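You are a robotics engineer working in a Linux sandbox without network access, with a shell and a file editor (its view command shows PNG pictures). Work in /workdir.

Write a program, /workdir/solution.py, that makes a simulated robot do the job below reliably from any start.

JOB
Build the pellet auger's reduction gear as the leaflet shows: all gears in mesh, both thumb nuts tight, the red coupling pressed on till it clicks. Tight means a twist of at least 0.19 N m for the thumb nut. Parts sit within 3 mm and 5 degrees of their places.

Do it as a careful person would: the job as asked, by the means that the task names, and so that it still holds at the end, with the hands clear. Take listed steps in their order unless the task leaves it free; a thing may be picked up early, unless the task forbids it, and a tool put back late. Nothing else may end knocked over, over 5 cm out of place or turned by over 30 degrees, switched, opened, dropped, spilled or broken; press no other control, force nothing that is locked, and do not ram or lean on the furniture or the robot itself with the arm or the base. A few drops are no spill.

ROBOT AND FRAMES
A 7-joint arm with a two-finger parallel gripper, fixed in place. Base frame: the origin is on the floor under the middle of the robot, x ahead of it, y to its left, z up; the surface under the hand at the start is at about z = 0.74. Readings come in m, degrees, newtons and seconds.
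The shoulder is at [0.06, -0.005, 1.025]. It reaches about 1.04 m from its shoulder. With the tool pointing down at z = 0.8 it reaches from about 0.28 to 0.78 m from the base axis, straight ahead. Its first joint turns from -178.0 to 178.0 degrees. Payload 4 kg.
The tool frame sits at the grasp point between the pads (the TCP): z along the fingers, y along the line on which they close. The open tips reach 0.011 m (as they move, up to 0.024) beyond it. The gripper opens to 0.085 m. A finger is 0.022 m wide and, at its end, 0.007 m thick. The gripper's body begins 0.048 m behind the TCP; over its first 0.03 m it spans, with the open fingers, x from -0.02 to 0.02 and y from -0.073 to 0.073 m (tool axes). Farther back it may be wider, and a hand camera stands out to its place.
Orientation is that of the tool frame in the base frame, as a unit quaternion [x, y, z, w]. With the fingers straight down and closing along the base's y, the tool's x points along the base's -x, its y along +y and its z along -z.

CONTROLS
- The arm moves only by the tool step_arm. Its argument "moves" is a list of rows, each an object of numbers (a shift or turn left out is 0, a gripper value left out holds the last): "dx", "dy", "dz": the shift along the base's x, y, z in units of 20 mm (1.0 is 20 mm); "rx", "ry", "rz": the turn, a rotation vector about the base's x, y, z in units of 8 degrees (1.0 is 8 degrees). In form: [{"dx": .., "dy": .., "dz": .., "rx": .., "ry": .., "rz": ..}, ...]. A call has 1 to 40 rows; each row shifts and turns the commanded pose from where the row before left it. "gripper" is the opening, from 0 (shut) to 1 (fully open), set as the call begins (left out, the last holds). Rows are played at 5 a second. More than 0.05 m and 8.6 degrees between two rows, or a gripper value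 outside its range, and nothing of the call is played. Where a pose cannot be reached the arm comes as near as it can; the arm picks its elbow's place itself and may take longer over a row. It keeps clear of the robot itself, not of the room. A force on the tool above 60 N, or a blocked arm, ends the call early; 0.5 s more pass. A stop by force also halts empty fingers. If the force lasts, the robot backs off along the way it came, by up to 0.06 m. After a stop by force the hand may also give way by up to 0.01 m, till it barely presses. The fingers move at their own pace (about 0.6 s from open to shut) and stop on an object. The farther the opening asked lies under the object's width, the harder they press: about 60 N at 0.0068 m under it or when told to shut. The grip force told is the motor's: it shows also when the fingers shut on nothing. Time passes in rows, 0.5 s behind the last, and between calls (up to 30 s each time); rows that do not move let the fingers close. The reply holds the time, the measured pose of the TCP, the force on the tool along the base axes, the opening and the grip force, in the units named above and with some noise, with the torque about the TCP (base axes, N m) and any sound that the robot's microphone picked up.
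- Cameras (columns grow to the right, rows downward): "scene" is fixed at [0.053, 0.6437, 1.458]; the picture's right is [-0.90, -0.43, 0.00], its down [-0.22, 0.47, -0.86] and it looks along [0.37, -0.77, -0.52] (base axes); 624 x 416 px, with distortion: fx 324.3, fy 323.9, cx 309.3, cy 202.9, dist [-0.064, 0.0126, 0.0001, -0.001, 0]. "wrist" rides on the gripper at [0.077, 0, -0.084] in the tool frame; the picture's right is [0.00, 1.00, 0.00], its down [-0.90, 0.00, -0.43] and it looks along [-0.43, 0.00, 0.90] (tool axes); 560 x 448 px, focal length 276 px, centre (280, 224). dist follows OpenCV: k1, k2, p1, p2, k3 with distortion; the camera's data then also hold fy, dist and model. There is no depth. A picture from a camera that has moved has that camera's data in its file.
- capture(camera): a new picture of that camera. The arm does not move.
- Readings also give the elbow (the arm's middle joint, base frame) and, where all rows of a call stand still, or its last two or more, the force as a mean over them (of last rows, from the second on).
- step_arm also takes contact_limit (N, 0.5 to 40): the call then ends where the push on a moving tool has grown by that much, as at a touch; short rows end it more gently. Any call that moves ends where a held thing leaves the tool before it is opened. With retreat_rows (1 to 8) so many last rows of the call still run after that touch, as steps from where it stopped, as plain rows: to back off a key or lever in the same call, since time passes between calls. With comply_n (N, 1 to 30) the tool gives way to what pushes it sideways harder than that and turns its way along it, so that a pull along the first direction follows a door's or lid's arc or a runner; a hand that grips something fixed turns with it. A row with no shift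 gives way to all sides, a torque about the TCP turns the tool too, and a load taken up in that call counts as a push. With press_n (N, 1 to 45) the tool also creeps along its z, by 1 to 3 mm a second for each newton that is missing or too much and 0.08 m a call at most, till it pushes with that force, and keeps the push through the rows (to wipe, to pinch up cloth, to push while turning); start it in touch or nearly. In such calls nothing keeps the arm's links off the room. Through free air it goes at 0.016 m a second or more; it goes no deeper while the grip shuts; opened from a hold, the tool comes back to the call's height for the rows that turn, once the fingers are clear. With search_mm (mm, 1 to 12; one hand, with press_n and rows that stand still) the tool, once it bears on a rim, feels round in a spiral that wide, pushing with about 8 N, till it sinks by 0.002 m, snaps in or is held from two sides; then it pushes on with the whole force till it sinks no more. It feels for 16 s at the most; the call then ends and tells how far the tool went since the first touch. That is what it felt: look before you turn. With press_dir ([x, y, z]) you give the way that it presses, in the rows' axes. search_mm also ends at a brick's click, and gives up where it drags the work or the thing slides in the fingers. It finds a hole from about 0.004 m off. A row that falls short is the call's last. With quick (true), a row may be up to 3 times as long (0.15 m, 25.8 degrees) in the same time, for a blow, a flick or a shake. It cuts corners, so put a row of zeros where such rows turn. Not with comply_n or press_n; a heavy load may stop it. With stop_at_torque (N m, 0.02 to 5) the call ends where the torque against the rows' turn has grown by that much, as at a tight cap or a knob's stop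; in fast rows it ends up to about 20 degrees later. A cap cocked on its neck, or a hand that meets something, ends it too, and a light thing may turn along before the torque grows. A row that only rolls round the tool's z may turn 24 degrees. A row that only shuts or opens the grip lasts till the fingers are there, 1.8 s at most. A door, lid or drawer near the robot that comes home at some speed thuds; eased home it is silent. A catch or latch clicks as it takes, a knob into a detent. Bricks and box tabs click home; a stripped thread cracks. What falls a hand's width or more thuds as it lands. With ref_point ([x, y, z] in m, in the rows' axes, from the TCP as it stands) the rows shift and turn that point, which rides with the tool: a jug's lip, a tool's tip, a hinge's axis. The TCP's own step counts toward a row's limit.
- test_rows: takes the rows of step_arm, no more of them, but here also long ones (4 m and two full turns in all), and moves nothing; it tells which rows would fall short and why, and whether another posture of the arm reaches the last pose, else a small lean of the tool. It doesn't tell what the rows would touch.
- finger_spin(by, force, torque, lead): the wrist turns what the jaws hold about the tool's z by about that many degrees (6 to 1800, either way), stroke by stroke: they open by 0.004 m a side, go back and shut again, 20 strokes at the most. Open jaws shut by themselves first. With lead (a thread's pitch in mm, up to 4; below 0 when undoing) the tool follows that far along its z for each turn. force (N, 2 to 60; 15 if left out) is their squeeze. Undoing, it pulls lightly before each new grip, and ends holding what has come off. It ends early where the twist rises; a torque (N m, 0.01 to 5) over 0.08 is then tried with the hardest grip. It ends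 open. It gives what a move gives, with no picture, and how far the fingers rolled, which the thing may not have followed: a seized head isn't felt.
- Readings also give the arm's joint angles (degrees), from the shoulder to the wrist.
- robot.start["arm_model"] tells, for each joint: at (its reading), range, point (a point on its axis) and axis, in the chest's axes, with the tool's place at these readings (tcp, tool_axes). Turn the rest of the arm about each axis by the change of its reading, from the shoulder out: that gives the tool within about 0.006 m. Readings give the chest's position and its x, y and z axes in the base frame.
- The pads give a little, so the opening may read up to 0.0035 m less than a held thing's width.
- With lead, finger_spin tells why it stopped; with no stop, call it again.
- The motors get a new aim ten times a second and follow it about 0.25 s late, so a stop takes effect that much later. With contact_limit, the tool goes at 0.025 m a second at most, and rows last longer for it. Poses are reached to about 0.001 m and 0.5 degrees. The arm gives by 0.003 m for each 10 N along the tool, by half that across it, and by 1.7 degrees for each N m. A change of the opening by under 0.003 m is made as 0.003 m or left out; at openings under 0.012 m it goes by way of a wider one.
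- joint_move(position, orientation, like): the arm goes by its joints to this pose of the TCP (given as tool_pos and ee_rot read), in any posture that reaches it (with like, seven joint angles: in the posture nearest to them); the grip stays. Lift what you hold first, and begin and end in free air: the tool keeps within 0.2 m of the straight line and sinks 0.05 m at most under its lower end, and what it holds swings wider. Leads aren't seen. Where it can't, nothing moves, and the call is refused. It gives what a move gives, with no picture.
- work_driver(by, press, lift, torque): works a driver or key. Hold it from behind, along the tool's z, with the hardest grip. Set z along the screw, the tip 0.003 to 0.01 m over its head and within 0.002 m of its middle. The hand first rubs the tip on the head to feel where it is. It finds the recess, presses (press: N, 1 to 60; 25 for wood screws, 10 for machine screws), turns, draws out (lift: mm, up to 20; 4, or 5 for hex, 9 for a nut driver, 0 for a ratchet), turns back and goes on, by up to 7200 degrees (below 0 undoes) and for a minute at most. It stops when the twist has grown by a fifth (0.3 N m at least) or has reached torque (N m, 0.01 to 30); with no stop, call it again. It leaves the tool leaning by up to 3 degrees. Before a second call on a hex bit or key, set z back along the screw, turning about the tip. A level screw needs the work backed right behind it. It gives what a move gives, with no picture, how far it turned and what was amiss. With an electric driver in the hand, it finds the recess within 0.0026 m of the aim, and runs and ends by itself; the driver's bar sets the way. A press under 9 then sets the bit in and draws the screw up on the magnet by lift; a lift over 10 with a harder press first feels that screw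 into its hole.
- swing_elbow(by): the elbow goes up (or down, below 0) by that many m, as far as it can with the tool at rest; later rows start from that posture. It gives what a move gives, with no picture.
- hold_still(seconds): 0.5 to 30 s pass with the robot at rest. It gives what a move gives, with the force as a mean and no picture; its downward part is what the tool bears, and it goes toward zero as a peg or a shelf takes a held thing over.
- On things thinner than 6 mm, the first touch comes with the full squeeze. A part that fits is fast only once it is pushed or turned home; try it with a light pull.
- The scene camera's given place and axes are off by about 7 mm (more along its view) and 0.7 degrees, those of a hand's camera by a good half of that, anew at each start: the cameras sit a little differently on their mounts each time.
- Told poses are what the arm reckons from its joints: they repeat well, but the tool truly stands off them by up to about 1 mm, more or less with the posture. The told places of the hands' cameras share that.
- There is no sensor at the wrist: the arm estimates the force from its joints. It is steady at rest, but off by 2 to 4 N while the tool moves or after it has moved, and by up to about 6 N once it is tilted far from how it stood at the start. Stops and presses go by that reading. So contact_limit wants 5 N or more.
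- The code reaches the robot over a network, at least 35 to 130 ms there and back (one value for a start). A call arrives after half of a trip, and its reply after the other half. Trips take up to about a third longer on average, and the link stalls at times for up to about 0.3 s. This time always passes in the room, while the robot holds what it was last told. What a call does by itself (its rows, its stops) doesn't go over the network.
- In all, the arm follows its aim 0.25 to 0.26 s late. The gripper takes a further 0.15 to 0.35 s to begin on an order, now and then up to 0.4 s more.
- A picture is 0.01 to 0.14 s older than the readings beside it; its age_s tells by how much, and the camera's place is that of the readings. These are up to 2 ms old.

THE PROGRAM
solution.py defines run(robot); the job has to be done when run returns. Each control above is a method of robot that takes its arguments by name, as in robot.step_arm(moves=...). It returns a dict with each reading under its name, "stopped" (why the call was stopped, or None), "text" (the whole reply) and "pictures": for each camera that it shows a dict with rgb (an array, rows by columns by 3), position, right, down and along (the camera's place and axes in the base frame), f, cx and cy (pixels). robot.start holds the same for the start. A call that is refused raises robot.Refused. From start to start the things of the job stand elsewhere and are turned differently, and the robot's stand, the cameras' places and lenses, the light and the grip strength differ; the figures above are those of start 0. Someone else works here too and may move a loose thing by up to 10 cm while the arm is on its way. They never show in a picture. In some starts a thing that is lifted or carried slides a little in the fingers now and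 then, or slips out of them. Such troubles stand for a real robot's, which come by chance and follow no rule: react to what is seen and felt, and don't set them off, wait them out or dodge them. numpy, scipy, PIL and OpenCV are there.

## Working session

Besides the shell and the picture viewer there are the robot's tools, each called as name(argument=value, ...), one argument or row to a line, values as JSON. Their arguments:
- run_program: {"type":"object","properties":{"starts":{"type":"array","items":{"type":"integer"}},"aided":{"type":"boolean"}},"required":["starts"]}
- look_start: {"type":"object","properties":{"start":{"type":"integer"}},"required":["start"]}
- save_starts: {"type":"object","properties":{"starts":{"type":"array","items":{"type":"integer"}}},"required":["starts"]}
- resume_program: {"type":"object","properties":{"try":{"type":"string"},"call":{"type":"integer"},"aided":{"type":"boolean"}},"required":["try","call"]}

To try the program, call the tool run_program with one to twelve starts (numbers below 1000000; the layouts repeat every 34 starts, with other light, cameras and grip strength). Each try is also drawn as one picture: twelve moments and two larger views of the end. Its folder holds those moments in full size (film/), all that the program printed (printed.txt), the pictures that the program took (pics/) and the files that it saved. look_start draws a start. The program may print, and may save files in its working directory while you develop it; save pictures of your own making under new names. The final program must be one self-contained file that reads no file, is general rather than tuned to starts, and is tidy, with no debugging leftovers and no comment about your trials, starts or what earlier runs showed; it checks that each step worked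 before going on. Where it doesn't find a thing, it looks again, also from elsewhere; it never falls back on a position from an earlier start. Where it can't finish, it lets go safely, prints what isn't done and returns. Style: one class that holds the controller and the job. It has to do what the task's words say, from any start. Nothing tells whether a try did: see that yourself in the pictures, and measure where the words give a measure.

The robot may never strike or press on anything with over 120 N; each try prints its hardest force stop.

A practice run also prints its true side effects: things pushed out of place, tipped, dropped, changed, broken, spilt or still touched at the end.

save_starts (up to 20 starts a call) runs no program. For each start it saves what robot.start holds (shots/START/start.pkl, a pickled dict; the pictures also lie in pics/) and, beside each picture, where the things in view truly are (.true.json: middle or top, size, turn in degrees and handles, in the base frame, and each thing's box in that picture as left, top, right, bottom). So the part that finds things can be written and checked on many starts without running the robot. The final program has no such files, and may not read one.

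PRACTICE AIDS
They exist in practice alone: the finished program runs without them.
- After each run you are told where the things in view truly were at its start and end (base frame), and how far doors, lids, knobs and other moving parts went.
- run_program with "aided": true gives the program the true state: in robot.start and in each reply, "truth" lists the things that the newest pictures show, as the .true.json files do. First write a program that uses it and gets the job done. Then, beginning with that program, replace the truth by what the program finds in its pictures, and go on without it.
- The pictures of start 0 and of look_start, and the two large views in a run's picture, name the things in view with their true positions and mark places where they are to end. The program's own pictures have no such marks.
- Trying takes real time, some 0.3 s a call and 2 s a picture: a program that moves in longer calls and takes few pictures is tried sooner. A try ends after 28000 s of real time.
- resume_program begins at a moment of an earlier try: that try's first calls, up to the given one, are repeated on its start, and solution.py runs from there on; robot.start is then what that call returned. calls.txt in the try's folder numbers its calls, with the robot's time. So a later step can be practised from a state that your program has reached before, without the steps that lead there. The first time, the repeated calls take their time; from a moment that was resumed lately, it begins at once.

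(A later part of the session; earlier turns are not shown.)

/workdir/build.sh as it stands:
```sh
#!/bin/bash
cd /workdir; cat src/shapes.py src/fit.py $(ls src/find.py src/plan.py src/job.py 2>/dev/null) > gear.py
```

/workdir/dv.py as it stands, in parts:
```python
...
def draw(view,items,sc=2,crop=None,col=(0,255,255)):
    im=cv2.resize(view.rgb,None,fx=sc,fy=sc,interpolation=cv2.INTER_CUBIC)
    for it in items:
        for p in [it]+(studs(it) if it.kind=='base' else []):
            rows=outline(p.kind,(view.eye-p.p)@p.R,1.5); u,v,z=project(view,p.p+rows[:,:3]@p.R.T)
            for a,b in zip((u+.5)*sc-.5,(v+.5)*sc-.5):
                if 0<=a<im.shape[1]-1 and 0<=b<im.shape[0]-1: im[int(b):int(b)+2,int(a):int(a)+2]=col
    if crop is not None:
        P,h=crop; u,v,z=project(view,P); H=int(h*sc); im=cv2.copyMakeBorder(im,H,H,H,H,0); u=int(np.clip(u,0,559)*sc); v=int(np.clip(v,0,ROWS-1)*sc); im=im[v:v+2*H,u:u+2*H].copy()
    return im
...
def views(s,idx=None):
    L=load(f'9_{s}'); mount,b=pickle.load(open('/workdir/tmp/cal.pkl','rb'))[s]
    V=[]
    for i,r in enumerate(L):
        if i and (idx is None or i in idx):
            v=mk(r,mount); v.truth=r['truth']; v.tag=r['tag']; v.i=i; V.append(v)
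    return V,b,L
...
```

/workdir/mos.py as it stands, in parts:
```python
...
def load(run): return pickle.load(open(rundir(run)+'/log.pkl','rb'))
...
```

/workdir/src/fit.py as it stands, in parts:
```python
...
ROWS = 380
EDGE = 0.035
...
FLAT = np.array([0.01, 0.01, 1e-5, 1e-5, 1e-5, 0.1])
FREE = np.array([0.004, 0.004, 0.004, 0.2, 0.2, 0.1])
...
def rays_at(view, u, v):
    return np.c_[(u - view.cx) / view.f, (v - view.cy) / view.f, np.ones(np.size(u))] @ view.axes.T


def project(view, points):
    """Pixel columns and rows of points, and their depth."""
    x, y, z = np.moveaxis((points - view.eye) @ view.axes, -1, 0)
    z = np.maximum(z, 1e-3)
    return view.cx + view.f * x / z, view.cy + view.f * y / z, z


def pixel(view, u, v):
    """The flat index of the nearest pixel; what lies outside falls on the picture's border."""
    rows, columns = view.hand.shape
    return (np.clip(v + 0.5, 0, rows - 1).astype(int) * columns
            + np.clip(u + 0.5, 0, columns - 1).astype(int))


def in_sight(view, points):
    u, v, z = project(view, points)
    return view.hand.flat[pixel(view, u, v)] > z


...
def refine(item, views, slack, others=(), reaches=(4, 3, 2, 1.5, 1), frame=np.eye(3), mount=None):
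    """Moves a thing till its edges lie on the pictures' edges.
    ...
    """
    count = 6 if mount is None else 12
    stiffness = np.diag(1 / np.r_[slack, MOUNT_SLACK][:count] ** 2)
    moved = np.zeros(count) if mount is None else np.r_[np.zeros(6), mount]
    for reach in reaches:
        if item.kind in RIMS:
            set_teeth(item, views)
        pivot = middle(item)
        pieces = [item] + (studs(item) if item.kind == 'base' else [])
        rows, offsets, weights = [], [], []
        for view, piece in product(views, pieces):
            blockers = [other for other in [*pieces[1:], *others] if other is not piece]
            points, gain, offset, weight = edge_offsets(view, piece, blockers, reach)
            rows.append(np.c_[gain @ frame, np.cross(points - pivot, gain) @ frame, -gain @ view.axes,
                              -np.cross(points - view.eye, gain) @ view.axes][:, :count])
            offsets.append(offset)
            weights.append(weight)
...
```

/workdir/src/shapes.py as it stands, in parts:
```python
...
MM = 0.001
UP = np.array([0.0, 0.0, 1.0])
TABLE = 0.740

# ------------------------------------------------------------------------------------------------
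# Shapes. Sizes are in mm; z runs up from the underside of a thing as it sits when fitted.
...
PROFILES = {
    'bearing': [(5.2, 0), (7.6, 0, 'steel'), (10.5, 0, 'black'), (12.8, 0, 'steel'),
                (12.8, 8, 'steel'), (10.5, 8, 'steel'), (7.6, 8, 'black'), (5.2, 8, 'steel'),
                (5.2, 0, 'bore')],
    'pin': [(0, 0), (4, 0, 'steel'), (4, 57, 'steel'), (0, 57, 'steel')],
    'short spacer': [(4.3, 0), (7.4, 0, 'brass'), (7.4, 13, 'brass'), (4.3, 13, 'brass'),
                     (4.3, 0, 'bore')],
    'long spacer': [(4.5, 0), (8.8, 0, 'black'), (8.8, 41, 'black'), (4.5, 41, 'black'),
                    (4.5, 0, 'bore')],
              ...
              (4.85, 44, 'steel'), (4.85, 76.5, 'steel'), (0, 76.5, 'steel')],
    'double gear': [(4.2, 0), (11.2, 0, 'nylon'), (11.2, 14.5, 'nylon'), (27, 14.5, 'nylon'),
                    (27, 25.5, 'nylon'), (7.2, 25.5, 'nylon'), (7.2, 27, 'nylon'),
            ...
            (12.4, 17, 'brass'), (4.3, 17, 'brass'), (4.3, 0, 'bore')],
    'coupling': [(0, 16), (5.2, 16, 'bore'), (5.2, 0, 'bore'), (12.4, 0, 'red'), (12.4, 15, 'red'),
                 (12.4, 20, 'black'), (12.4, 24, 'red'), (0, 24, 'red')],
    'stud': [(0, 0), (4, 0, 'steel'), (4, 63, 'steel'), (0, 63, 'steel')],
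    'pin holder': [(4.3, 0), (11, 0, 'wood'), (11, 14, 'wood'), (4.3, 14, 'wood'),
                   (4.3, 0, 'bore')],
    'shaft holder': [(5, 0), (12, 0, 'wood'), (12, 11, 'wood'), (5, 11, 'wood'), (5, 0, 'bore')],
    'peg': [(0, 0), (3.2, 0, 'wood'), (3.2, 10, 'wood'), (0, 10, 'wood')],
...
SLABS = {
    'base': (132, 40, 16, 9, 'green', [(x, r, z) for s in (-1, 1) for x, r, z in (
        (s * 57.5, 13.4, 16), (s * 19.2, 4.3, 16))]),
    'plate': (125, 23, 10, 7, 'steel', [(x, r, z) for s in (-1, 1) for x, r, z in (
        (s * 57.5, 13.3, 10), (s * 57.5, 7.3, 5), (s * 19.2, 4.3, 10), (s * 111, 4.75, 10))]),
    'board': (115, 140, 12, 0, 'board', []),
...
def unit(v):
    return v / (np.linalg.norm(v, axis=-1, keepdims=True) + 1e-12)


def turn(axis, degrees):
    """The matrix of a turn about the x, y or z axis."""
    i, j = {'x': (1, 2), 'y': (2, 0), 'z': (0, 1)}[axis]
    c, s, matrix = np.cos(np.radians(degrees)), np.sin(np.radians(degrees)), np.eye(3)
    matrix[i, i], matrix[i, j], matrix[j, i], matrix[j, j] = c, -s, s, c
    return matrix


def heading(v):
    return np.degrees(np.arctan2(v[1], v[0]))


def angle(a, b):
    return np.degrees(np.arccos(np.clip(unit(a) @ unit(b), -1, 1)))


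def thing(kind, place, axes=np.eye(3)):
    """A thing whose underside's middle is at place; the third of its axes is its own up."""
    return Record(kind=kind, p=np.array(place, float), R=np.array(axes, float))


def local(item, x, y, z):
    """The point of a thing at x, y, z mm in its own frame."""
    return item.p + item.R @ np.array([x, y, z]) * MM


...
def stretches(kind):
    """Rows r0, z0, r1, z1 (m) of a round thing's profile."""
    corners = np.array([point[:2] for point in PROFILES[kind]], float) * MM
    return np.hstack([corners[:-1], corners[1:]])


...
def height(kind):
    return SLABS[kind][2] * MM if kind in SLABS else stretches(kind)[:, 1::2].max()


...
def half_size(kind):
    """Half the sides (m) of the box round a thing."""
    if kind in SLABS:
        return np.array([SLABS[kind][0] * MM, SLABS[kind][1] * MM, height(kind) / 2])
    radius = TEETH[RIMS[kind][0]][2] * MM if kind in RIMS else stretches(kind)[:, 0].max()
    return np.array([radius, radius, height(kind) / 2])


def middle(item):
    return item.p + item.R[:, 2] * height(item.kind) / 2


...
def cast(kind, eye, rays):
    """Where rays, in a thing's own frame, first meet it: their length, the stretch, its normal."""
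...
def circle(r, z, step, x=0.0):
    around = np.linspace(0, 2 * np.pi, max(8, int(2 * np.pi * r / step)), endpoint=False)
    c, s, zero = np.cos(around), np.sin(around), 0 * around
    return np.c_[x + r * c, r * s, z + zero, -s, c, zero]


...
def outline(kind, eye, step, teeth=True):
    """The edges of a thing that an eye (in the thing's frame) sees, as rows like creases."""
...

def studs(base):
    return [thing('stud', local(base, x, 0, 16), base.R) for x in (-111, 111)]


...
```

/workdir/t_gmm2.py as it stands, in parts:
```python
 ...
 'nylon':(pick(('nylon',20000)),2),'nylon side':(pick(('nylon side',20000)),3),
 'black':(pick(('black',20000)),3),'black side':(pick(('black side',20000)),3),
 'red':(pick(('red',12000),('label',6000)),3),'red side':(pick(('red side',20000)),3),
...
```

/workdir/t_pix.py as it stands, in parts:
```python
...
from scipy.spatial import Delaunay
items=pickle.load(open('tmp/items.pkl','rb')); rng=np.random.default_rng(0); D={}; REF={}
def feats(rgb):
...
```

```bash
cd /workdir; cat > src/find.py <<'E'


# ------------------------------------------------------------------------------------------------
# Finding things: which shape, in which pose, best explains the colours and edges in the pictures
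# ------------------------------------------------------------------------------------------------

# How each surface looks beside the room's mean tone, as blobs in hundredths: the share, the
# middle (brightness, warmth, greenness) and the spread along these three.
E
cat tmp/colours.txt >> src/find.py; cat >> src/find.py <<'E'
SURFACES = list(COLOURS)
SHADE_LOW, SHADE_STEP, SHADES = np.array([-2.2, -0.9, -0.8]), np.array([0.1, 0.05, 0.025]), (32, 48, 56)
# The height (mm) on a part's axis at which it stands out most, where that is not its middle.
BULK = {'wheel': 15, 'double gear': 21, 'pinion': 38}
REVERSIBLE = ('bearing', 'pin', 'short spacer', 'long spacer')


@lru_cache(None)
def likelihoods():
    """The log likelihood of each shade, one row a surface."""
    shades = SHADE_LOW + (np.indices(SHADES).reshape(3, -1).T[:, None] + 0.5) * SHADE_STEP
    rows = []
    for blobs in COLOURS.values():
        share, centre, spread = np.split(np.array(blobs) / 100, [1, 4], axis=1)
        bell = np.exp(-0.5 * (((shades - centre) / spread) ** 2).sum(2)) / (2 * np.pi) ** 1.5
        rows.append(np.log(bell @ (share[:, 0] / spread.prod(1)) + 0.05))
    return np.array(rows, 'f4')


def tones(rgb):
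    """Brightness, warmth and greenness."""
    mix = np.array([[1 / 3, 1, -0.5], [1 / 3, 0, 1], [1 / 3, -1, -0.5]], 'f4')
    return np.log(rgb.astype('f4') + 16) @ mix


def read_view(view, tone):
    """Gives a view the shade of each pixel and the way that its edges run."""
    bins = np.clip((tones(view.rgb) - tone - SHADE_LOW) / SHADE_STEP, 0, np.array(SHADES) - 1)
    view.shade = np.ravel_multi_index(np.moveaxis(bins.astype(int), 2, 0), SHADES).astype('i4')
    gx, gy = (cv2.Sobel(view.image, -1, dx, 1 - dx, scale=1 / 8) for dx in (1, 0))
    xx, xy, yy = (gx * gx).sum(2), (gx * gy).sum(2), (gy * gy).sum(2)
    view.all_edges = ((xx - yy + 2j * xy) / (xx + yy + EDGE ** 2)).astype('c8')
    paint(view, [])


@lru_cache(None)
def surfaces(kind):
    """The surface of each stretch of a thing, where it faces up and where it faces aside."""
    names = [SLABS[kind][4]] if kind in SLABS else [point[2] for point in PROFILES[kind][1:]]
    return np.array([[SURFACES.index(name + side if name != 'bore' else name) for name in names]
                     for side in ('', ' side')])


def paint(view, items, afresh=True):
    """Marks what known things explain in a view, so that no other thing is found in it."""
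    if afresh:
        view.depth, view.edges = view.hand.copy(), view.all_edges.copy()
        view.explained = likelihoods()[0][view.shade]
    for item in [piece for item in items for piece in pieces_of(item)]:
        corners = middle(item) + (CORNERS * half_size(item.kind)) @ item.R.T
        u, v, _ = project(view, corners)
        u, v = np.clip(u, 0, view.hand.shape[1] - 1), np.clip(v, 0, ROWS - 1)
        v, u = np.mgrid[int(v.min()):int(v.max()) + 1, int(u.min()):int(u.max()) + 1].reshape(2, -1)
        eye = (view.eye - item.p) @ item.R
        length, stretch, normal = cast(item.kind, eye, rays_at(view, u, v) @ item.R)
        front = length < view.depth[v, u]
        u, v, surface = u[front], v[front], surfaces(item.kind)[1 * (normal @ item.R[2] < 0.6), stretch]
        view.depth[v, u] = length[front]
        view.explained[v, u] = likelihoods()[surface[front], view.shade[v, u]]
        if len(u):
            u, v, z = project(view, item.p + outline(item.kind, eye, 0.5)[:, :3] @ item.R.T)
            for du, dv in product((-1, 0, 1), repeat=2):
                view.edges.flat[pixel(view, u + du, v + dv)] = 0


def gain_map(view, names):
    """How much better than so far one of these surfaces would explain each pixel (-1 to 1)."""
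    best = likelihoods()[[SURFACES.index(name) for name in names]].max(0)
    return np.clip((best[view.shade] - view.explained) / 3, -1, 1)


def patch(centre, half, step):
    """A square piece of the room's ground plan, in cells."""
    return Record(corner=np.array(centre[:2]) - half, step=step, cells=int(2 * half / step) + 1)


def from_above(views, maps, area, z):
    """The mean of the views' maps over the cells of an area at height z, rows along y."""
    total = np.zeros((area.cells, area.cells, 2), 'f4')
    for view, values in zip(views, maps):
        lens = np.array([[view.f, 0, view.cx], [0, view.f, view.cy], [0, 0, 1]]) @ view.axes.T
        plane = np.c_[np.eye(3)[:, :2] * area.step, np.r_[area.corner, z] - view.eye]
        free = (view.hand > 1).astype('f4')
        total += cv2.warpPerspective(cv2.merge([values * free, free]), lens @ plane, total.shape[:2],
                                     flags=cv2.INTER_LINEAR | cv2.WARP_INVERSE_MAP)
    return total[..., 0] / (total[..., 1] + 0.3)


def find_slabs(kind, views, area, count=1, floors=(TABLE,)):
    """Rough poses of the flat things of a kind, the likeliest first."""
    maps = [gain_map(view, [SLABS[kind][4]]) for view in views]
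    inner = (2 * half_size(kind)[:2] / area.step).round().astype(int) // 2 * 2 + 1
    outer, centre, guesses = inner + 6, (area.cells / 2,) * 2, []
    for floor in floors:
        plan = from_above(views, maps, area, floor + height(kind))
        for yaw in range(0, 180, 3):
            spin = cv2.getRotationMatrix2D(centre, yaw, 1)
            turned = cv2.warpAffine(plan, spin, plan.shape)
            within = cv2.boxFilter(turned, -1, tuple(inner), normalize=False)
            around = cv2.boxFilter(turned, -1, tuple(outer), normalize=False) - within
            worth = (within - 2 * np.maximum(around, 0)) / inner.prod()
            for _ in range(count):
                _, best, _, (u, v) = cv2.minMaxLoc(worth)
                cv2.circle(worth, (u, v), int(inner.min() * 0.8), -9, -1)
                place = area.corner + cv2.invertAffineTransform(spin) @ [u, v, 1] * area.step
                guesses.append((best, thing(kind, [*place, floor], turn('z', yaw))))
    found = []
    for worth, item in sorted(guesses, key=lambda guess: -guess[0]):
        if worth > 0.1 and all(np.linalg.norm(item.p - other.p) > 0.18 for other in found):
            found.append(item)
    return found[:count]


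def face_label(base, views):
    """Turns the base's frame so that its red label lies where it belongs; False if none shows."""
    redness = []
    for way in (base.R, base.R @ turn('z', 180)):
        spots = np.array([base.p + way @ [x, y, 16] * MM for x in (-122, -110, -98) for y in (-32, -23)])
        redness.append(np.mean([(gain_map(view, ['red']).flat[pixel(view, *project(view, spots)[:2])]
                                 > 0.5) & in_sight(view, spots) for view in views]))
    if redness[1] > redness[0]:
        base.R = base.R @ turn('z', 180)
    return max(redness) > 2 * min(redness)


def find_leaflet(views, area):
    """The leaflet's front foot: its middle, and axes along it and toward its back."""
    white = from_above(views, [gain_map(view, ['nylon']) for view in views], area, TABLE) > 0.3
    white = cv2.morphologyEx(white.astype('u1'), cv2.MORPH_CLOSE, np.ones((5, 5)))
    white = cv2.morphologyEx(white, cv2.MORPH_OPEN, np.ones((3, 3)))
    shapes = [cv2.convexHull(shape)[:, 0] for shape
              in cv2.findContours(white, cv2.RETR_EXTERNAL, cv2.CHAIN_APPROX_SIMPLE)[0]]
    best = None
    for shape in shapes:
        if cv2.contourArea(shape) * area.step ** 2 > 0.03:
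            corners = area.corner + cv2.approxPolyDP(shape, 2.5, True)[:, 0] * area.step
            for a, b in zip(corners, np.roll(corners, -1, 0)):
                along, length = unit(np.r_[b - a, 0]), np.linalg.norm(b - a)
                back = np.cross(UP, along)
                if back[:2] @ a > 0.5 and length > (best.length if best else 0.25):
                    best = Record(p=np.r_[(a + b) / 2, TABLE], R=np.c_[along, back, UP], length=length)
    return best


@lru_cache(None)
def template(kind, slant, fine):
    """What of a round thing shows from slant degrees off its axis: patches and edges."""
    size = np.linalg.norm(half_size(kind))
    anchor = UP * BULK.get(kind, height(kind) / 2 / MM) * MM
    across = turn('y', slant)
    eye = anchor + across[:, 2] * 0.3
    step = np.sqrt(half_size(kind)[0] * size / (70 if fine else 20))
    spots = np.mgrid[-1.6 * size:1.6 * size:step, -size:size:step].reshape(2, -1).T
    rays = anchor + spots @ (across[:, :2] @ turn('z', 0)[:2, :2]).T - eye
    length, stretch, normal = cast(kind, eye, rays)
    met = np.isfinite(length)
    edges = outline(kind, eye, 2.0, teeth=False)[:None if fine else 0]
    return Record(points=np.vstack([eye + rays[met] * length[met, None], edges[:, :3]]) - anchor,
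                  along=edges[:, 3:], stretch=stretch[met], normal=normal[met],
                  area=met.sum() * (step / MM) ** 2)


def evidence(kind, axes, places, views, fine=True):
    """How well a round thing with its bulk at each of the places explains the views.

    Gives three rows: the mean gain of its patches, that of its edges, and its gain in all.
    """
    centre, total, weight = places.mean(0), np.zeros((3, len(places))), 1e-9
    for view in views:
        eye = (view.eye - centre) @ axes
        shape = template(kind, int(round(angle(eye, UP) / 4) * 4), fine)
        facing = axes @ turn('z', heading(eye))
        u0, v0, z0 = project(view, centre)
        u, v, z = project(view, centre + shape.points @ facing.T)
        us, vs, zs = (row[:, None] for row in project(view, places))
        index = pixel(view, (us - u0).astype('f4') + u.astype('f4'), (vs - v0).astype('f4') + v.astype('f4'))
        shown = view.depth.ravel()[index] > (zs - z0 - 0.003).astype('f4') + z.astype('f4')
        n = len(shape.stretch)
        surface = surfaces(kind)[1 * (shape.normal @ facing[2] < 0.6), shape.stretch]
        gain = likelihoods()[surface, view.shade.ravel()[index[:, :n]]] - view.explained.ravel()[index[:, :n]]
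        colour, edge = (np.clip(gain / 3, -1, 1) * shown[:, :n]).mean(1), np.zeros(len(places))
        if fine:
            u1, v1, _ = project(view, centre + (shape.points[n:] + shape.along * MM) @ facing.T)
            run = np.exp(-2j * np.arctan2(v1 - v[n:], u1 - u[n:])).astype('c8')
            edge = ((-(view.edges.ravel()[index[:, n:]] * run).real) * shown[:, n:]).mean(1)
        share = 1 / z0
        total += share * np.array([colour, edge, colour * shape.area + 6 * (edge - 0.15) * len(shape.along)])
        weight += share
    return total / weight


def axes_along(axis):
    return turn('z', heading(axis)) @ turn('y', angle(axis, UP))


def lattice(count, step):
    return (np.indices((count,) * 3).reshape(3, -1).T - count // 2) * step


def bulk(item):
    return local(item, 0, 0, BULK.get(item.kind, height(item.kind) / 2 / MM))


def lowest(kind, axes):
    """How far under its bulk a round thing reaches."""
    r, z = stretches(kind)[:, :2].T
    return -((z - BULK.get(kind, height(kind) / 2 / MM) * MM) * axes[2, 2] - r * np.hypot(*axes[:2, 2])).min()


def match_part(kind, seed, views, any_way):
    """The best pose of a kind of part near a seed point: on end, or lying any way."""
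    ways = [UP, -UP]
    if any_way:
        ways += [turn('z', around) @ turn('y', tilt) @ UP for tilt in np.arange(1, 8) * 22.5
                 for around in np.linspace(0, 360, int(16.5 * np.sin(np.radians(tilt))), endpoint=False)]
    if kind in REVERSIBLE:
        ways = [way for way in ways if way[2] > -0.01]

    def best_of(way, places, fine):
        axes = axes_along(way)
        places = places + UP * max(0, TABLE - 0.001 + lowest(kind, axes) - places[:, 2].min())
        worth = evidence(kind, axes, places, views, fine)[2]
        return worth.max(), way, places[worth.argmax()]

    rough = sorted((best_of(way, seed + lattice(6, 0.004) + 0.002, False) for way in ways), key=lambda r: -r[0])
    results = []
    for _, way, place in rough[:4]:
        for lean, step in ((12, 0.0025), (6, 0.0012)):
            nearby = [axes_along(way) @ turn('z', around) @ turn('y', lean) @ UP
                      for around in range(0, 360 * any_way, 72)]
            worth, way, place = max((best_of(w, place + lattice(5, step), True) for w in [way, *nearby]),
                                    key=lambda r: r[0])
        results.append((worth, way, place))
    _, way, place = max(results, key=lambda r: r[0])
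    item = thing(kind, place, axes_along(way))
    item.p += place - bulk(item)
    return item


def judge(item, views):
    item.colour, item.edge, item.worth = evidence(item.kind, item.R, bulk(item)[None], views)[:, 0]
    return item


def nearest_views(views, point, count=4):
    seeing = [view for view in views if in_sight(view, point + lattice(2, 0.02) + 0.01).all()]
    return sorted(seeing, key=lambda view: np.linalg.norm(view.eye - point))[:count]


def find_seeds(views, area):
    """Points at which the views agree that something unexplained stands, the plainest first."""
    maps = [cv2.GaussianBlur(np.maximum(gain_map(view, ['steel', 'brass', 'nylon', 'red', 'black', 'black side']), 0),
                             (0, 0), 2) for view in views]
    levels = TABLE + np.arange(0.006, 0.09, 0.007)
    votes = np.array([cv2.GaussianBlur(from_above(views, maps, area, z), (0, 0), 0.004 / area.step) for z in levels])
    best = votes.max(0)
    reach = 2 * int(0.012 / area.step) + 1
    rows, columns = np.nonzero((best == cv2.dilate(best, np.ones((reach, reach)))) & (best > 0.2))
    order = np.argsort(-best[rows, columns])
    return np.c_[area.corner + np.c_[columns, rows] * area.step, levels[votes.argmax(0)[rows, columns]], best[rows, columns]][order]
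E
python3 - <<'E'
s=open('/workdir/src/shapes.py').read()
s=s.replace("""def studs(base):
    return [thing('stud', local(base, x, 0, 16), base.R) for x in (-111, 111)]
""","""def pieces_of(item):
    \"\"\"A thing, and for the base its two studs as well.\"\"\"
    studs = (-111, 111) if item.kind == 'base' else ()
    return [item] + [thing('stud', local(item, x, 0, 16), item.R) for x in studs]
""").replace("TABLE = 0.740\n","TABLE = 0.740\nCORNERS = np.array(list(product((-1, 1), repeat=3)))\n")
open('/workdir/src/shapes.py','w').write(s)
s=open('/workdir/src/fit.py').read()
s=s.replace("pieces = [item] + (studs(item) if item.kind == 'base' else [])","pieces = pieces_of(item)")
open('/workdir/src/fit.py','w').write(s)
s=open('/workdir/dv.py').read()
s=s.replace("[it]+(studs(it) if it.kind=='base' else [])","pieces_of(it)")
open('/workdir/dv.py','w').write(s)
E
./build.sh; cat > t_find.py <<'E'
from dv import *
import sys
items=pickle.load(open('tmp/items.pkl','rb'))
KINDS=['bearing','short spacer','long spacer','wheel','double gear','pinion','nut','coupling']
for s in map(int,sys.argv[1].split(',')):
    V,b,L=views(s,range(1,13)); T=items[s]; t0=time.time()
    tone=np.median([np.median(tones(v.rgb[:250:4,::4]).reshape(-1,3),0) for v in V],0)
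    for v in V: read_view(v,tone)
    area=patch([.4,.15],.85,.005); print('read %.1f'%(time.time()-t0))
    known=[]
    def err(it): 
        o=min((t for t in T if t.kind==it.kind),key=lambda t:np.linalg.norm(t.p-it.p)); return ((it.p-o.p)*1e3).round(1),round(angle(it.R[:,0],o.R[:,0]),1)
    lf=find_leaflet(V,area); print('leaflet',lf and (lf.p,heading(lf.R[:,1]),lf.length))
    for kind,n in(('base',1),('board',2),('plate',1)):
        for it in find_slabs(kind,V,area,n):
            if kind=='base': print('label',face_label(it,V))
            print(kind,err(it),end=' ')
            refine(it,nearest_views(V,it.p,8),FLAT if kind!='plate' else FREE*[2,2,1,1,.2,1],reaches=(8,6,4,3,2,1.5,1)); print(err(it),'%.2f'%it.match,'%.1f'%(time.time()-t0)); known.append(it)
            for v in V: paint(v,[it],False)
    for v in V: paint(v,[t for t in T if t.kind in('peg','pin holder','shaft holder','pin')],False)
    S=find_seeds(V,patch([.4,.15],.85,.003)); print(len(S),'seeds %.1f'%(time.time()-t0))
    for sd in S:
        if lf and ((sd[:3]-lf.p)@lf.R)[1]>-.005 and abs(((sd[:3]-lf.p)@lf.R)[0])<.3: continue
        if np.hypot(*sd[:2])<.24: continue
        vs=nearest_views(V,sd[:3])
        if len(vs)<2: continue
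        o=min((t for t in T if t.kind in KINDS),key=lambda t:np.linalg.norm(bulk(t)-sd[:3])); d=bulk(o)-sd[:3]
        R=sorted((judge(match_part(k,sd[:3],vs,False),vs) for k in KINDS),key=lambda i:-i.worth)
        print(sd,len(vs),(o.kind,round(angle(o.R[:,2],UP)),(d*1e3).round()) if np.linalg.norm(d)<.03 else '-','|',['%s %d %.2f %.2f %.0f'%(i.kind[:6],i.R[2,2],i.colour,i.edge,i.worth) for i in R[:3]])
    print('%.1f'%(time.time()-t0))
E
python3 t_find.py 0
```

```text
read 0.3
leaflet (array([ 0.72, -0.02,  0.74]), np.float64(-1.3803540734444533), np.float64(0.41512046444375633))
label True
base (array([-0.8, -1.4,  0. ]), np.float64(0.7)) (array([0.1, 0.2, 0. ]), np.float64(0.0)) 0.70 0.6
board (array([-2. ,  0.8, -0. ]), np.float64(1.1)) (array([0. , 0.1, 0. ]), np.float64(0.0)) 0.89 0.8
board (array([0.6, 0.3, 0. ]), np.float64(179.8)) (array([0.1, 0.1, 0. ]), np.float64(179.9)) 0.80 0.9
plate (array([402.4, 185. ,  -1.2]), np.float64(168.6)) (array([404.1, 185.6,  -2.7]), np.float64(170.0)) 0.42 1.1
1315 seeds 1.9
[ 0.32 -0.2   0.75  0.94] 4 - | ['double 0 0.82 -0.01 1817', 'wheel 0 0.52 0.01 1177', 'pinion 0 0.73 0.03 505']
[ 0.35 -0.02  0.75  0.94] 2 - | ['double 0 0.55 -0.02 1249', 'wheel 0 0.31 -0.04 678', 'bearin 0 0.99 0.18 535']
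[ 0.32 -0.15  0.75  0.94] 4 - | ['double 0 0.79 0.05 1745', 'wheel 0 0.54 0.03 1253', 'pinion 0 0.75 -0.01 488']
[ 0.35 -0.13  0.76  0.93] 4 - | ['double 0 0.78 0.01 1693', 'wheel 0 0.52 0.05 1211', 'pinion 0 0.69 0.06 458']
[0.54 0.08 0.76 0.93] 4 ('bearing', 0, array([-0., -0., -4.])) | ['bearin 0 0.91 0.76 948', 'nut 0 0.29 0.66 474', 'short  0 0.49 0.73 281']
[ 0.56 -0.42  0.76  0.92] 4 ('bearing', 0, array([ 2., -1., -4.])) | ['bearin 0 0.95 0.72 947', 'nut 0 0.18 0.56 368', 'short  0 0.32 0.64 237']
[0.38 0.23 0.76 0.92] 4 ('bearing', 0, array([-1., -1., -4.])) | ['bearin 0 0.92 0.59 841', 'nut 0 0.11 0.48 283', 'long s 0 0.45 0.18 252']
[ 0.49 -0.23  0.75  0.92] 4 - | ['coupli 0 0.56 0.05 308', 'short  0 -0.01 0.07 -30', 'pinion 0 0.01 -0.00 -38']
[ 0.27 -0.2   0.76  0.91] 2 ('double gear', 42, array([-4.,  8.,  4.])) | ['double 0 0.51 0.16 1148', 'wheel 0 0.40 -0.07 878', 'bearin 0 0.97 0.10 454']
[ 0.36 -0.08  0.77  0.91] 4 ('wheel', 0, array([-14.,   3.,  -2.])) | ['wheel 0 0.72 0.36 1877', 'double 0 0.22 0.07 455', 'nut 0 0.77 0.11 404']
[ 0.47 -0.4   0.79  0.91] 4 ('pinion', 0, array([-1., -0.,  2.])) | ['pinion 0 0.78 0.55 627', 'long s 0 0.62 0.19 350', 'bearin 0 0.53 0.19 296']
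[0.51 0.32 0.76 0.91] 4 ('coupling', 0, array([-0., -1., -7.])) | ['coupli 0 0.90 0.83 960', 'bearin 0 0.00 0.49 285', 'nut 0 0.00 0.63 215']
[0.26 0.25 0.75 0.91] 2 ('double gear', 0, array([-3., -7.,  8.])) | ['double 0 0.86 0.38 1933', 'wheel 0 0.64 0.03 1484', 'bearin 0 0.98 0.17 503']
[ 0.63 -0.26  0.77  0.81] 4 ('long spacer', 0, array([-1., -0., -6.])) | ['long s 0 0.80 0.79 702', 'bearin 0 0.13 0.30 188', 'pinion 0 0.20 0.22 140']
[ 0.36 -0.49  0.75  0.81] 4 ('bearing', 52, array([-0., -1., -1.])) | ['bearin 0 0.38 0.23 252', 'long s 0 0.24 0.10 88', 'short  0 0.08 0.25 48']
[0.67 0.01 0.77 0.81] 4 ('long spacer', 0, array([ -1.,   0., -13.])) | ['long s 0 0.81 0.76 690', 'bearin 0 0.11 0.30 185', 'pinion 0 0.22 0.33 182']
[0.85 0.38 0.77 0.79] 2 - | ['double 0 0.46 0.03 895', 'wheel 0 0.20 0.02 371', 'bearin 0 0.60 0.19 322']
[ 0.68 -0.52  0.75  0.69] 3 ('nut', 180, array([ 1.,  1., -4.])) | ['nut 0 0.77 0.69 775', 'bearin 0 0.13 0.54 390', 'short  0 0.66 0.55 294']
[ 0.19 -0.41  0.82  0.68] 3 - | ['bearin 0 0.31 0.11 110', 'pinion 0 0.23 -0.00 72', 'long s 0 0.21 -0.01 36']
[ 0.02 -0.47  0.75  0.61] 2 - | ['pinion 0 -0.07 -0.05 -65', 'bearin 0 -0.05 0.11 -73', 'short  0 -0.42 0.06 -134']
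[ 0.15 -0.36  0.81  0.61] 3 - | ['pinion 0 0.30 0.05 159', 'bearin 0 0.31 0.11 111', 'long s 0 0.21 0.06 63']
[ 0.18 -0.38  0.82  0.61] 3 - | ['pinion 0 0.30 0.02 158', 'bearin 0 0.32 0.11 116', 'long s 0 0.21 0.04 56']
[ 0.46 -0.48  0.77  0.53] 4 ('short spacer', 0, array([-0., -1., -8.])) | ['short  0 0.74 0.65 320', 'nut 0 -0.23 0.24 -62', 'bearin 0 -0.51 0.29 -130']
[0.47 0.27 0.76 0.49] 4 ('short spacer', 0, array([-0.,  0., -1.])) | ['short  0 0.60 0.65 294', 'nut 0 -0.26 0.35 -6', 'bearin 0 0.00 0.00 -125']
[ 0.56 -0.09  0.76  0.49] 4 - | ['short  0 0.00 0.00 -48', 'bearin 0 0.01 0.02 -105', 'nut 0 -0.18 0.05 -153']
[ 0.51 -0.19  0.76  0.48] 4 - | ['short  0 -0.01 0.01 -48', 'bearin 0 -0.02 0.02 -117', 'nut 0 -0.22 0.04 -187']
[ 0.23 -0.35  0.75  0.48] 4 - | ['short  0 -0.55 0.10 -155', 'pinion 0 -0.14 0.00 -219', 'bearin 0 -0.33 0.06 -233']
[ 0.21 -0.25  0.75  0.47] 2 - | ['bearin 0 0.27 0.04 43', 'long s 0 -0.01 0.10 -47', 'short  0 -0.33 0.10 -100']
[ 0.13 -0.23  0.75  0.43] 2 - | ['pinion 0 0.07 0.01 -25', 'long s 0 0.02 0.08 -28', 'bearin 0 0.04 0.04 -66']
[ 0.13 -0.23  0.75  0.43] 2 - | ['pinion 0 0.07 0.01 -24', 'long s 0 0.02 0.09 -27', 'bearin 0 0.05 0.04 -60']
[-0.04 -0.46  0.75  0.43] 2 - | ['bearin 0 -0.06 0.10 -90', 'short  0 -0.47 0.08 -142', 'long s 0 -0.29 -0.01 -242']
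[0.53 0.64 0.75 0.42] 2 - | ['short  0 -0.14 0.04 -63', 'nut 0 -0.09 0.06 -98', 'pinion 0 -0.23 0.02 -208']
[0.53 0.62 0.76 0.42] 2 - | ['short  0 -0.14 0.04 -66', 'nut 0 -0.10 0.04 -110', 'pinion 0 -0.17 0.02 -151']
[ 0.61 -0.29  0.82  0.36] 3 - | ['short  0 -0.39 0.23 -47', 'long s 0 -0.29 0.15 -86', 'pinion 0 -0.47 0.10 -242']
[ 0.64 -0.52  0.81  0.34] 2 - | ['nut 0 -0.17 0.36 54', 'short  0 -0.17 0.32 13', 'bearin 0 -0.54 0.27 -180']
[ 0.23 -0.28  0.75  0.3 ] 4 - | ['short  0 -0.48 0.12 -133', 'bearin 0 -0.28 0.07 -205', 'pinion 0 -0.27 0.09 -297']
[ 0.   -0.61  0.75  0.3 ] 2 - | ['short  0 -0.86 0.04 -255', 'pinion 0 -0.50 -0.04 -452', 'nut 0 -0.92 0.03 -562']
[ 0.02 -0.6   0.77  0.3 ] 2 - | ['short  0 -0.86 0.04 -253', 'nut 0 -0.90 0.03 -565', 'bearin 0 -0.92 0.03 -569']
[ 0.19 -0.47  0.82  0.3 ] 3 - | ['short  0 -0.57 0.02 -164', 'pinion 0 -0.24 0.00 -235', 'bearin 0 -0.36 0.06 -247']
[ 0.29 -0.28  0.82  0.3 ] 4 - | ['bearin 0 0.01 0.08 -41', 'short  0 -0.28 0.10 -88', 'long s 0 -0.12 0.10 -139']
[ 0.47 -0.09  0.75  0.29] 4 - | ['short  0 -0.02 0.01 -48', 'bearin 0 0.03 0.02 -92', 'long s 0 -0.29 -0.01 -210']
[0.78 0.42 0.82 0.28] 2 - | ['bearin 0 0.17 0.04 -7', 'double 0 -0.01 0.03 -55', 'pinion 0 0.02 -0.05 -62']
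[ 0.56 -0.02  0.81  0.28] 3 - | ['short  0 -0.60 -0.01 -174', 'pinion 0 -0.66 0.00 -389', 'long s 0 -0.75 0.00 -412']
[ 0.63 -0.21  0.82  0.25] 3 - | ['short  0 -0.62 0.18 -115', 'long s 0 -0.46 0.15 -180', 'pinion 0 -0.44 0.12 -223']
[-0.12 -0.41  0.75  0.24] 2 - | ['short  0 -0.48 0.07 -153', 'bearin 0 -0.35 0.15 -182', 'pinion 0 -0.26 0.03 -293']
[ 0.49 -0.05  0.75  0.23] 4 - | ['short  0 0.00 0.00 -50', 'bearin 0 0.01 0.03 -97', 'long s 0 -0.25 -0.00 -175']
[ 0.42 -0.21  0.76  0.23] 4 - | ['short  0 -0.00 0.01 -47', 'bearin 0 0.02 0.01 -111', 'nut 0 -0.27 0.05 -207']
[0.53 0.02 0.81 0.23] 4 - | ['short  0 -0.85 0.09 -212', 'long s 0 -0.53 0.16 -270', 'bearin 0 -0.50 0.12 -275']
[-0.09 -0.41  0.77  0.23] 2 - | ['short  0 -0.50 0.14 -133', 'bearin 0 -0.36 0.15 -190', 'nut 0 -0.52 0.12 -304']
[0.6  0.66 0.75 0.23] 2 - | ['short  0 -0.32 0.09 -97', 'pinion 0 -0.15 0.02 -168', 'wheel 0 -0.06 0.01 -204']
[ 0.43 -0.18  0.76  0.23] 4 - | ['short  0 0.00 0.00 -51', 'bearin 0 0.02 0.01 -107', 'nut 0 -0.23 0.02 -207']
[ 0.45 -0.27  0.82  0.22] 4 - | ['short  0 -0.67 0.02 -182', 'pinion 0 -0.54 0.03 -360', 'long s 0 -0.69 0.04 -384']
[-0.01 -0.4   0.82  0.22] 2 - | ['short  0 -0.07 0.11 -32', 'nut 0 -0.30 0.11 -190', 'bearin 0 -0.33 0.12 -193']
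[0.38 0.14 0.82 0.21] 4 - | ['short  0 -0.77 0.06 -220', 'bearin 0 -0.69 0.09 -406', 'nut 0 -0.85 0.08 -501']
[ 0.59 -0.7   0.81  0.21] 2 - | ['short  0 -0.70 0.05 -216', 'bearin 0 -0.34 0.05 -254', 'nut 0 -0.71 0.06 -437']
[ 0.67 -0.27  0.82  0.21] 2 - | ['short  0 -1.00 0.03 -241', 'pinion 0 -0.41 0.06 -265', 'long s 0 -0.56 0.03 -321']
5.7
```

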